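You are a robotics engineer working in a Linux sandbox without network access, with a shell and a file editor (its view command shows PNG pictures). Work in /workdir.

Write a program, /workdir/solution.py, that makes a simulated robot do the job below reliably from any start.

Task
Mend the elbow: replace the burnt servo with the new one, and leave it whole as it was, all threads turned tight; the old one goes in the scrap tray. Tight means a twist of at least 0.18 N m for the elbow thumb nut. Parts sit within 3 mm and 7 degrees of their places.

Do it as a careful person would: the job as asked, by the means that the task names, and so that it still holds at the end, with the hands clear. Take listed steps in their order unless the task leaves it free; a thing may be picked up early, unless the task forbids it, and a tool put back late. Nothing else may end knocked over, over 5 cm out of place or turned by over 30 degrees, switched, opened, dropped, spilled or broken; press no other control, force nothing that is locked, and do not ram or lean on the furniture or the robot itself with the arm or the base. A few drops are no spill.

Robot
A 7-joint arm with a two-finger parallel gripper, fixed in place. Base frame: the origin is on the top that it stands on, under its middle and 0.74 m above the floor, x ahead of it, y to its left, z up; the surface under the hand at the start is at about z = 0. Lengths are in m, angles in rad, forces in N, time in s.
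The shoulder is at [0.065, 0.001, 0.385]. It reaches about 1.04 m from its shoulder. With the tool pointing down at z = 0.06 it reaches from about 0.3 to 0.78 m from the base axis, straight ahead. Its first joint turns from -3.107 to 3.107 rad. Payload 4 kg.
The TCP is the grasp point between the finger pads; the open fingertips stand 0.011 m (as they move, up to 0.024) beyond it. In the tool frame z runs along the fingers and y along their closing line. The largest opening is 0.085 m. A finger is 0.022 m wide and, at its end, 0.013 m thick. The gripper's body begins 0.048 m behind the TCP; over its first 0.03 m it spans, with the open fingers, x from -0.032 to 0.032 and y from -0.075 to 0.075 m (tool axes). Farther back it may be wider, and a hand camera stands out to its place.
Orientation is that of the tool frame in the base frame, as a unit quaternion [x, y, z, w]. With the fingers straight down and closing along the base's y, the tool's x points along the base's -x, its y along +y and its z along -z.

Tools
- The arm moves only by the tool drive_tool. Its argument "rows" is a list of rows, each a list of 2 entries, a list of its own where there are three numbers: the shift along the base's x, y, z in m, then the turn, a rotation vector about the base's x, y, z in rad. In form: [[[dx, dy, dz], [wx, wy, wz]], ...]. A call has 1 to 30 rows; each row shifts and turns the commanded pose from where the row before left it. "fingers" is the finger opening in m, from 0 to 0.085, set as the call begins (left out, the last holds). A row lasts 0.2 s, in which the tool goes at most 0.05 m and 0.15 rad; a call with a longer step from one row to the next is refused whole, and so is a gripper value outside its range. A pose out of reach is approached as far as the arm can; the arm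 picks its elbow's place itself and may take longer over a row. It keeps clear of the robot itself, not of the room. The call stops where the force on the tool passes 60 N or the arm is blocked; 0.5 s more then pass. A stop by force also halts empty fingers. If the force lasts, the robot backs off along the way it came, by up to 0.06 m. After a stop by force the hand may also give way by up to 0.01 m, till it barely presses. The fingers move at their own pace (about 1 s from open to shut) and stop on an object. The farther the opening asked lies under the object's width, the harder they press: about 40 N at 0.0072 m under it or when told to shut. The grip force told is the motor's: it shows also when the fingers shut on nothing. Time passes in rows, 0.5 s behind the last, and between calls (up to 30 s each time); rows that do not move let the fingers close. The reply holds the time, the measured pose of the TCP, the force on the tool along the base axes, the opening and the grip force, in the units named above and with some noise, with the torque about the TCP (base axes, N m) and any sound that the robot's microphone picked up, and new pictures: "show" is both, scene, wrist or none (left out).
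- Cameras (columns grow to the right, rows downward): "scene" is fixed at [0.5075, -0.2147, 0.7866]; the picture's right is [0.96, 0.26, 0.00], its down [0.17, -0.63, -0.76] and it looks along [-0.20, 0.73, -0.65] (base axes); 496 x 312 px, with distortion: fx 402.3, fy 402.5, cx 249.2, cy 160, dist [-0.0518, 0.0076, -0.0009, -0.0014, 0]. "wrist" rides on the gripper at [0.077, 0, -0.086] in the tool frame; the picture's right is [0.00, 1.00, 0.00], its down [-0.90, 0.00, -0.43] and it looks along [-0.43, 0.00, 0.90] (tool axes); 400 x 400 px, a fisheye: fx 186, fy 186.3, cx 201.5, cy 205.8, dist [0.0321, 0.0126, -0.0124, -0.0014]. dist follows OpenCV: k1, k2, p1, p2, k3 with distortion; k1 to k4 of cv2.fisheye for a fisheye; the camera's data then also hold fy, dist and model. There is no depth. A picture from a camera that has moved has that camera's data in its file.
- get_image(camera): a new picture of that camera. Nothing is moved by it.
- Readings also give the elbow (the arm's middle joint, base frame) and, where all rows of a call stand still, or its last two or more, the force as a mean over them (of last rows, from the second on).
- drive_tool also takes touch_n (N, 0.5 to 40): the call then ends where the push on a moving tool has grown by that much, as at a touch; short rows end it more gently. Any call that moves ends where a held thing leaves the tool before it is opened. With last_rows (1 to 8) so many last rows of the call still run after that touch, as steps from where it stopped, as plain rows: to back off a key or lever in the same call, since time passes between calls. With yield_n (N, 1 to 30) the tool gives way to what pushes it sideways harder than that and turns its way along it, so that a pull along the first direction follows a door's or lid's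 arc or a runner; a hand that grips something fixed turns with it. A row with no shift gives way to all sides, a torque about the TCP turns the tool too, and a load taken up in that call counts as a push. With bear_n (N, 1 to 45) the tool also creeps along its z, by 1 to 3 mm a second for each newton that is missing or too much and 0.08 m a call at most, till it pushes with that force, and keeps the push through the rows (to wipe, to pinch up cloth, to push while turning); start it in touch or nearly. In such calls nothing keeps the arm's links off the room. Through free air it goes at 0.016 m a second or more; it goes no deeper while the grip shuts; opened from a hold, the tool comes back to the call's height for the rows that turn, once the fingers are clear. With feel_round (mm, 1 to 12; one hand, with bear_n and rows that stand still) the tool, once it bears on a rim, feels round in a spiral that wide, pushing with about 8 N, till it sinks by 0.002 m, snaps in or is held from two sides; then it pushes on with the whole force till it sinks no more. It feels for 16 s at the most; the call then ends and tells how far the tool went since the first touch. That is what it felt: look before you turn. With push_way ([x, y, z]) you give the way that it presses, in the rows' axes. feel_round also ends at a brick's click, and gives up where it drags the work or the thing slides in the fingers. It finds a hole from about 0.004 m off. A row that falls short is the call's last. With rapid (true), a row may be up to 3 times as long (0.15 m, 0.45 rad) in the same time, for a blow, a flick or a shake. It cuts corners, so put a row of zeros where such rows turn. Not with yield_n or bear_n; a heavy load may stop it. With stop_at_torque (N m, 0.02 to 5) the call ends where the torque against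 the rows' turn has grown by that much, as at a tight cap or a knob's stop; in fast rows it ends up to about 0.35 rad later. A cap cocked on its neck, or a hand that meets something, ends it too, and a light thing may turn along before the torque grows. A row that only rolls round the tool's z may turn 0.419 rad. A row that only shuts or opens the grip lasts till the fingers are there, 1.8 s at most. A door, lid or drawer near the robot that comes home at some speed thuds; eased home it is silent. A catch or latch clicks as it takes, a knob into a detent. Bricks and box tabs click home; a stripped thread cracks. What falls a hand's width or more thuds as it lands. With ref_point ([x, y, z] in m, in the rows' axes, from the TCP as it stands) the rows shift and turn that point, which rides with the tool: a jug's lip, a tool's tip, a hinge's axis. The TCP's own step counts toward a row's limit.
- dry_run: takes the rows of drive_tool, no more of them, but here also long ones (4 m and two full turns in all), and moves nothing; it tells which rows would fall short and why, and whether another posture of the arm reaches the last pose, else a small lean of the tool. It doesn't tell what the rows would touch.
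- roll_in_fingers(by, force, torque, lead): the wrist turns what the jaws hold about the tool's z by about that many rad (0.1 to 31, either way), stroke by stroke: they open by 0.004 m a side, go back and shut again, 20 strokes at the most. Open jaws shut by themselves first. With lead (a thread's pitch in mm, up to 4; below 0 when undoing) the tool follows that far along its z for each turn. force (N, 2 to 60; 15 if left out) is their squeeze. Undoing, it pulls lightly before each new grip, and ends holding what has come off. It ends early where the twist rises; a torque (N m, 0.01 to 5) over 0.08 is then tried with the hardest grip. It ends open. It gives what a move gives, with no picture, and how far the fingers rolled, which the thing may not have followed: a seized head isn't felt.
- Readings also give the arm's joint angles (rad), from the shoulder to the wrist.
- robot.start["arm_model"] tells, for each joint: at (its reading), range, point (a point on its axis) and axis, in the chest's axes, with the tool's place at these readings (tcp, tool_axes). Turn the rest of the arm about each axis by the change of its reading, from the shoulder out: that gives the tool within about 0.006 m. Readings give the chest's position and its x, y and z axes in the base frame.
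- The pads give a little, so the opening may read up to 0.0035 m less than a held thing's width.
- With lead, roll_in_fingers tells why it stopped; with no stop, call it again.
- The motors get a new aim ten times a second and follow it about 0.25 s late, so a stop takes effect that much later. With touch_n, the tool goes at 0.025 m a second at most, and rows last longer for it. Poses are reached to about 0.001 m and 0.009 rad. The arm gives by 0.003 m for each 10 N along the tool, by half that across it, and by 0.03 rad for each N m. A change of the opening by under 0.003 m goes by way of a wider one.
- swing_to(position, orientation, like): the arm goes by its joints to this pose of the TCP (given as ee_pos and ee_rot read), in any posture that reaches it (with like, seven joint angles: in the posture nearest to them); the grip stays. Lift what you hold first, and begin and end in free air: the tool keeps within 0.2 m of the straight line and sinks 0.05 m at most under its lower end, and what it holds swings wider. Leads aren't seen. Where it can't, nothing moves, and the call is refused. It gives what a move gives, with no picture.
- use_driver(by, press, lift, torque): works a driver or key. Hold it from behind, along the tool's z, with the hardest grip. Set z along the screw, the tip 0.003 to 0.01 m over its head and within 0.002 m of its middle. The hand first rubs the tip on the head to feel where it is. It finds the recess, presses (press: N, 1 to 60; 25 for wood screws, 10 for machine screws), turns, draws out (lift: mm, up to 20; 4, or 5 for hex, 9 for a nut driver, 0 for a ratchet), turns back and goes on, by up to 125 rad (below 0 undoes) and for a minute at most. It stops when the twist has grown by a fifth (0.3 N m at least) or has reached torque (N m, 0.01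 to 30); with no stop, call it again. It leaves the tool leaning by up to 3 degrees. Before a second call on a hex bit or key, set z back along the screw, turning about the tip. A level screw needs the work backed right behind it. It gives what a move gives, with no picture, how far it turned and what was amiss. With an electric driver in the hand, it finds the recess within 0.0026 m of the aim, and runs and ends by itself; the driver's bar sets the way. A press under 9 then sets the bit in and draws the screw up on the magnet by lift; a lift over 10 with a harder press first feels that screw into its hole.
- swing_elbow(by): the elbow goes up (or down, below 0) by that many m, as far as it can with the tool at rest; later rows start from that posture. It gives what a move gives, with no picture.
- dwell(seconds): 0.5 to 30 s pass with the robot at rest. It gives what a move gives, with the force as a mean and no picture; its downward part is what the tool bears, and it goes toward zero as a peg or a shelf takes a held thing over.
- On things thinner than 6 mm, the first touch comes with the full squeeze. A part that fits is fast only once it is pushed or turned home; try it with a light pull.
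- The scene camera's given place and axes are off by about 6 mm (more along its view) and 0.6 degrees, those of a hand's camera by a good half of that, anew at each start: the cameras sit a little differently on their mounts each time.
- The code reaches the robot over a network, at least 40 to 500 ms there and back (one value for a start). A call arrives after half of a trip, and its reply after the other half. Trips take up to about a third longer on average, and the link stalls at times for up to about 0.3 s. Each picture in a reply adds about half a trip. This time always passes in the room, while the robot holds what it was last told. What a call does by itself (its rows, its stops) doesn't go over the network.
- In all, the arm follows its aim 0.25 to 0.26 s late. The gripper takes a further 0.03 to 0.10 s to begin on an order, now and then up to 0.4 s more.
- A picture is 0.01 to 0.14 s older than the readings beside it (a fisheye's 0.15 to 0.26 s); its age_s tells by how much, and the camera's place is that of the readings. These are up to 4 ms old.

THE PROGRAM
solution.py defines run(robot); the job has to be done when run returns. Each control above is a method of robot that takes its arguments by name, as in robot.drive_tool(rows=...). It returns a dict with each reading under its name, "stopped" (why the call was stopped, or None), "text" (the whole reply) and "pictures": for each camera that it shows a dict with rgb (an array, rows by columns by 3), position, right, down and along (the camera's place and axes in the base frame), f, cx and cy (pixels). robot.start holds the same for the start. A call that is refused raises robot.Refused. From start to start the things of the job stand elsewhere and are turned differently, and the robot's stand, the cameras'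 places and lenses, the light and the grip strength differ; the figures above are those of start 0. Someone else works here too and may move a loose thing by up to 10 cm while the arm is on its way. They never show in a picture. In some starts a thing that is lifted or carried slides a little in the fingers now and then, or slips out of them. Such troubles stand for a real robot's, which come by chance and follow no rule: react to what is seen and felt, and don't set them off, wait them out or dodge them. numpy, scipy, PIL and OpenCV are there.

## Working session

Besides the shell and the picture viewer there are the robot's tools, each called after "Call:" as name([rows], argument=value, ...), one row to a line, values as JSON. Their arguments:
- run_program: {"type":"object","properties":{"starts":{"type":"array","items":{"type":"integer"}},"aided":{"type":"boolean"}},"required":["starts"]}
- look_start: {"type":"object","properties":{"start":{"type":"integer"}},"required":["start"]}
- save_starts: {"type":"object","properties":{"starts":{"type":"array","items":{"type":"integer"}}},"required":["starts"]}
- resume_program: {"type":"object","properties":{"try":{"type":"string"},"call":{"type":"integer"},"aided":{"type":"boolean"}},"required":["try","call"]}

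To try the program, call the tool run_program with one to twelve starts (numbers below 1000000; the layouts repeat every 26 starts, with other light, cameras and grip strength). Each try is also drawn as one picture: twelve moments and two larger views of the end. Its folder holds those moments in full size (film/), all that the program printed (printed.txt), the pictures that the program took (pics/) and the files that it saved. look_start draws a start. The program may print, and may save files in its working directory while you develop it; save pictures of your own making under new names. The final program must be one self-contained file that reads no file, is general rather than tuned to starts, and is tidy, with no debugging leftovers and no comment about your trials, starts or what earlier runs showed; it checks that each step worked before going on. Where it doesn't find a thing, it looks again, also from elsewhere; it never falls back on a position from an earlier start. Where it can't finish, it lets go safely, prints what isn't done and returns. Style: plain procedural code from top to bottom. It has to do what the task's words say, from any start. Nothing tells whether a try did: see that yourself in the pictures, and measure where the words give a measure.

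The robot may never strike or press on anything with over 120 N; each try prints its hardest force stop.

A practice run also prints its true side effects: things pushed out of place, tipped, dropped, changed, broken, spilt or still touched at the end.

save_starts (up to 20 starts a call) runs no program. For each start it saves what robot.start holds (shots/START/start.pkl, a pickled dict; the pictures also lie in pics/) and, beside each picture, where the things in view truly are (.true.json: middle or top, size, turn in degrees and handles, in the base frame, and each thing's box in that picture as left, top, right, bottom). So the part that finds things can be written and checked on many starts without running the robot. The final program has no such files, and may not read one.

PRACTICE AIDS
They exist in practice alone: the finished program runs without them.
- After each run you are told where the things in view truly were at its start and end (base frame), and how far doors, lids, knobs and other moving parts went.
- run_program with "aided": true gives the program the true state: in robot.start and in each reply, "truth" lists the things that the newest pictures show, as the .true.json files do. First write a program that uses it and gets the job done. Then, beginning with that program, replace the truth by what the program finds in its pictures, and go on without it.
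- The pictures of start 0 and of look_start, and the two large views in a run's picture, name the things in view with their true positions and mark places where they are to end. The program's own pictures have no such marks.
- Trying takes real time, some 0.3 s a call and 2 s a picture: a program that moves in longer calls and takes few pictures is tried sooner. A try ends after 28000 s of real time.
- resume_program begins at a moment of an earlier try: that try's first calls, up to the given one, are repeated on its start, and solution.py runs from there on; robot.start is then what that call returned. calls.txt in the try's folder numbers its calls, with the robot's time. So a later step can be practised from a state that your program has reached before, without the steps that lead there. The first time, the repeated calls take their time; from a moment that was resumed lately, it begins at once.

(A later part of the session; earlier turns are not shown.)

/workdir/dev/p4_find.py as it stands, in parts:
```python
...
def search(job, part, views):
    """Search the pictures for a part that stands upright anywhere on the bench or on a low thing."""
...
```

```bash
cd /workdir; cat > dev/odd.py <<'E'
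"""odd.py RUNPREFIX : unusual events in the logs"""
import sys, re, glob
for d in sorted(glob.glob(f"/workdir/runs/{sys.argv[1]}*")):
    L = open(d + "/log.txt").read().split("\n"); print("=====", d.split("/")[-1]); step = ""; last = ""; shown = None; n = 0
    for l in L:
        s = l.strip()
        if l.startswith("> "): step = s; 
        if s.startswith("#"): last = s.split()[0]
        if s.startswith("> insert"): n = 0
        if s.startswith("< watch") : n += 1
        odd = (" False" in s and s.startswith("<")) or s.startswith(("> find", "> note_loss", "Traceback", "< find")) or "Error" in s or (s.startswith("> put_down") and "put_on" in step)
        odd |= s.startswith("< search") and "survey" not in step and "scrap" not in step
        odd |= "STOP" in s and not any(k in s for k in ("force on the tool changed", "come off", "rose to the torque"))
        odd |= bool(re.search("sound|thud|crack|click|heard", s))
        odd |= s.startswith("< insert True") and n > 1
        odd |= "STOP" in s and "'touch_n': 15" in s
        if s.startswith("#") and " F [" in s:
            F = [float(x) for x in s.split(" F [")[1].split("]")[0].split(",")]
            odd |= max(map(abs, F)) > 12
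        if odd:
            if shown != step: print(step); shown = step
            print("   ", last if not s.startswith("#") else "", s[:int(sys.argv[2]) if len(sys.argv) > 2 else 210])
E
python3 dev/odd.py 018
```

```text
===== 018_start0
> put_on new servo
    #159 < insert False (-198.8 43.3 22.3 y-176.1 t0.2)
    #159 > put_down new servo
> put_on forearm
    #257 < insert False (50.0 0.5 92.4 y-0.0 t0.1)
    #257 > put_down forearm
    #281 < watch False grip [-0.4  0.1 28.5] [ 2.2 -0.1] (50.5 1.2 88.4 y-0.4 t1.7) TRUE (51.5 1.3 87.0 y0.1 t0.0) tilt 4 shares [0.66] 0.8
    #281 < insert False (50.5 1.2 88.4 y-0.4 t1.7)
    #281 > put_down forearm
> put_on bridge
    #337 < insert True (0.7 0.5 84.9 y-0.1 t0.2)
> put_on back nut
    #370 < confirm back nut False (161.4 130.4 0.0 y-0.0 t0.0) TRUE (190.8 86.4 0.5 y178.1 t0.0) tilt 0 shares [0.02]
    #370 < search back nut True (191.9 86.0 0.0 y-6.9 t0.0) TRUE (190.8 86.4 0.5 y178.1 t0.0) tilt 0 shares [0.91]
    #371 < pick_up False grip [ 0.  -0.  26.5] [-0. -0.] (162.2 130.8 120.5 y0.0 t0.1)  shares [0.91] 0
    #386 < watch False grip [ 0.5  0.4 22.9] [0.  0.1] (1.7 51.1 118.9 y-29.9 t0.3) TRUE (0.6 51.4 119.5 y151.1 t0.0) tilt 1 shares [0.73] 0.74
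    #386 < insert False (1.7 51.1 118.9 y-29.9 t0.3)
    #386 > put_down back nut
===== 018_start14
> put_on bridge
    #215 < confirm bridge False (179.0 -120.9 -0.0 y-89.9 t0.0) TRUE (215.0 -171.6 -0.3 y-89.9 t0.1) tilt 0 shares [0.01]
    #216 > find bridge
    #219 < search bridge True (214.9 -173.1 0.0 y-89.8 t0.1) TRUE (215.0 -171.6 -0.3 y-89.9 t0.1) tilt 0 shares [0.88]
    #219 < find bridge None (214.9 -173.1 0.0 y-89.8 t0.1) TRUE (215.0 -171.6 -0.3 y-89.9 t0.1) tilt 0 shares [0.88]
    #219 < pick_up False grip [-0.  0. 26.] [-0.  0.] (178.7 -121.7 193.5 y-77.6 t0.1)  shares [0.88] 0
===== 018_start15
===== 018_start16
===== 018_start18
> take_off front nut
     #35 t287 drive 10  (50.0 180.9 168.8 y90.2 t0.6) F [0.0, 0.8, 0.4] w0.2 q7 1.83 el 0.55  heard: thud
     #36 t288 drive 6 {'touch_n': 4} (49.8 180.5 168.8 y90.3 t0.6) F [-0.4, 0.0, 0.1] w0.2 q7 1.83 el 0.55 STOP stopped in row 1: the held thing left the tool; the commanded pose is
    #36 > note_loss front nut
    #37 > find front nut
    #40 < search front nut True (114.8 365.5 -0.0 y88.0 t0.0) TRUE (48.3 180.8 0.4 y69.0 t0.0) tilt 0 shares [0.46]
    #40 < find front nut None (114.8 365.5 -0.0 y88.0 t0.0) TRUE (48.3 180.8 0.4 y69.0 t0.0) tilt 0 shares [0.46]
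> take_off horn
    #118 < confirm horn False (249.0 -119.6 -0.2 y0.6 t0.4) TRUE (248.4 -118.1 -0.3 y-3.0 t0.0) tilt 0 shares [0.66]
    #118 < confirm horn False (249.0 -119.6 -0.2 y0.6 t0.4) TRUE (248.4 -118.1 -0.3 y-3.0 t0.0) tilt 0 shares [0.7]
    #118 < confirm horn False (249.0 -119.6 -0.2 y0.6 t0.4) TRUE (248.4 -118.1 -0.3 y-3.0 t0.0) tilt 0 shares [0.3]
    #118 < search horn False (249.0 -119.6 -0.2 y0.6 t0.4) TRUE (248.4 -118.1 -0.3 y-3.0 t0.0) tilt 0 shares [0.3]
    #118 > find horn
    #121 < search horn False (249.0 -119.6 -0.2 y0.6 t0.4) TRUE (248.4 -118.1 -0.3 y-3.0 t0.0) tilt 0 shares []
    #124 < search horn True (370.1 152.0 -0.0 y-6.2 t0.0) TRUE (248.4 -118.1 -0.3 y-3.0 t0.0) tilt 0 shares [0.87]
    #124 < find horn None (370.1 152.0 -0.0 y-6.2 t0.0) TRUE (248.4 -118.1 -0.3 y-3.0 t0.0) tilt 0 shares [0.87]
> put_on new servo
    #155 < insert False (185.2 -19.7 22.5 y143.4 t0.3)
    #155 > put_down new servo
> put_on horn
    #192 < confirm horn False (370.1 152.0 -0.0 y-6.2 t0.0) TRUE (248.4 -118.1 -0.3 y-3.0 t0.0) tilt 0 shares [0.15, 0.14]
    #192 < confirm horn False (370.1 152.0 -0.0 y-6.2 t0.0) TRUE (248.4 -118.1 -0.3 y-3.0 t0.0) tilt 0 shares [0.41]
    #192 < search horn False (370.1 152.0 -0.0 y-6.2 t0.0) TRUE (248.4 -118.1 -0.3 y-3.0 t0.0) tilt 0 shares [0.41]
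    #193 > find horn
    #196 < search horn False (370.1 152.0 -0.0 y-6.2 t0.0) TRUE (248.4 -118.1 -0.3 y-3.0 t0.0) tilt 0 shares []
    #199 < confirm horn False (370.1 152.0 -0.0 y-6.2 t0.0) TRUE (248.4 -118.1 -0.3 y-3.0 t0.0) tilt 0 shares [0.29]
    #199 < search horn False (370.1 152.0 -0.0 y-6.2 t0.0) TRUE (248.4 -118.1 -0.3 y-3.0 t0.0) tilt 0 shares [0.29]
    #201 < search horn True (248.6 -118.3 0.0 y-3.8 t0.0) TRUE (248.4 -118.1 -0.3 y-3.0 t0.0) tilt 0 shares [0.89]
    #201 < find horn None (248.6 -118.3 0.0 y-3.8 t0.0) TRUE (248.4 -118.1 -0.3 y-3.0 t0.0) tilt 0 shares [0.89]
    #201 < pick_up False grip [ 0. -0. 26.] [-0.  0.] (370.4 153.0 323.7 y66.2 t0.1)  shares [0.89] 0
> put_on front nut
    #274 < confirm front nut False (114.8 365.5 -0.0 y88.0 t0.0) TRUE (48.3 180.8 0.4 y69.0 t0.0) tilt 0 shares [0.0]
    #274 < search front nut True (49.3 180.3 0.0 y85.7 t0.0) TRUE (48.3 180.8 0.4 y69.0 t0.0) tilt 0 shares [0.86]
    #274 < pick_up False grip [ 0.   0.  26.5] [-0.  0.] (116.0 367.4 251.1 y87.9 t3.0)  shares [0.86] 0
> put_on back nut
    #325 < insert True (-0.2 50.4 100.0 y45.0 t0.3)
===== 018_start24
> scrap burnt servo
    #126 < confirm burnt servo False (-11.0 0.0 22.0 y-0.0 t0.0) TRUE (-12.0 0.2 22.1 y0.0 t0.1) tilt 0 shares [0.56]
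    #126 < confirm burnt servo False (-11.0 0.0 22.0 y-0.0 t0.0) TRUE (-12.0 0.2 22.1 y0.0 t0.1) tilt 0 shares [0.46, 0.33]
    #126 < confirm burnt servo False (-11.0 0.0 22.0 y-0.0 t0.0) TRUE (-12.0 0.2 22.1 y0.0 t0.1) tilt 0 shares [0.85]
    #126 < confirm burnt servo False (-11.0 0.0 22.0 y-0.0 t0.0) TRUE (-12.0 0.2 22.1 y0.0 t0.1) tilt 0 shares [0.83]
    #126 < confirm burnt servo False (-11.0 0.0 22.0 y-0.0 t0.0) TRUE (-12.0 0.2 22.1 y0.0 t0.1) tilt 0 shares [0.46]
    #126 < search burnt servo False (-11.0 0.0 22.0 y-0.0 t0.0) TRUE (-12.0 0.2 22.1 y0.0 t0.1) tilt 0 shares [0.46]
    #127 > find burnt servo
    #132 < find burnt servo None (-10.8 0.2 21.7 y0.2 t0.2) TRUE (-12.0 0.2 22.1 y0.0 t0.1) tilt 0 shares [0.56]
    #132 < pick_up False grip [-0. -0. 42.] [-0.  0.] (-10.9 2.3 309.5 y89.1 t0.3)  shares [0.56] 0
    #152 < confirm burnt servo False (219.3 80.6 3.5 y179.6 t0.2) TRUE (220.0 80.3 3.9 y179.0 t0.1) tilt 0 shares [0.4]
    #152 < search burnt servo False (219.3 80.6 3.5 y179.6 t0.2) TRUE (220.0 80.3 3.9 y179.0 t0.1) tilt 0 shares [0.4]
> put_on new servo
    #158 < pick_up False grip [-0.  0. 42.] [-0. -0.] (-270.7 129.7 142.3 y75.5 t0.4)  shares [0.65] 0
    #165 < pick_up False grip [-0.  0. 42.] [-0. -0.] (-279.0 135.2 120.6 y75.3 t0.2)  shares [0.74] 0
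    #179 < insert False (-35.9 12.7 67.8 y-28.2 t0.3)
    #179 > put_down new servo
    #201 < insert False (30.4 109.3 131.9 y0.3 t0.2)
    #201 > put_down new servo
> put_on horn
    #245 < insert False (-0.2 -3.4 94.5 y0.3 t0.3)
    #245 > put_down horn
    #281 < insert True (-0.6 -1.8 60.0 y0.2 t0.4)
> put_on forearm
    #298 < insert False (50.7 1.3 127.9 y-0.2 t0.1)
    #298 > put_down forearm
> put_on back nut
    #387 < insert False (207.6 -26.3 133.4 y-0.0 t0.1)
    #387 > put_down back nut
```

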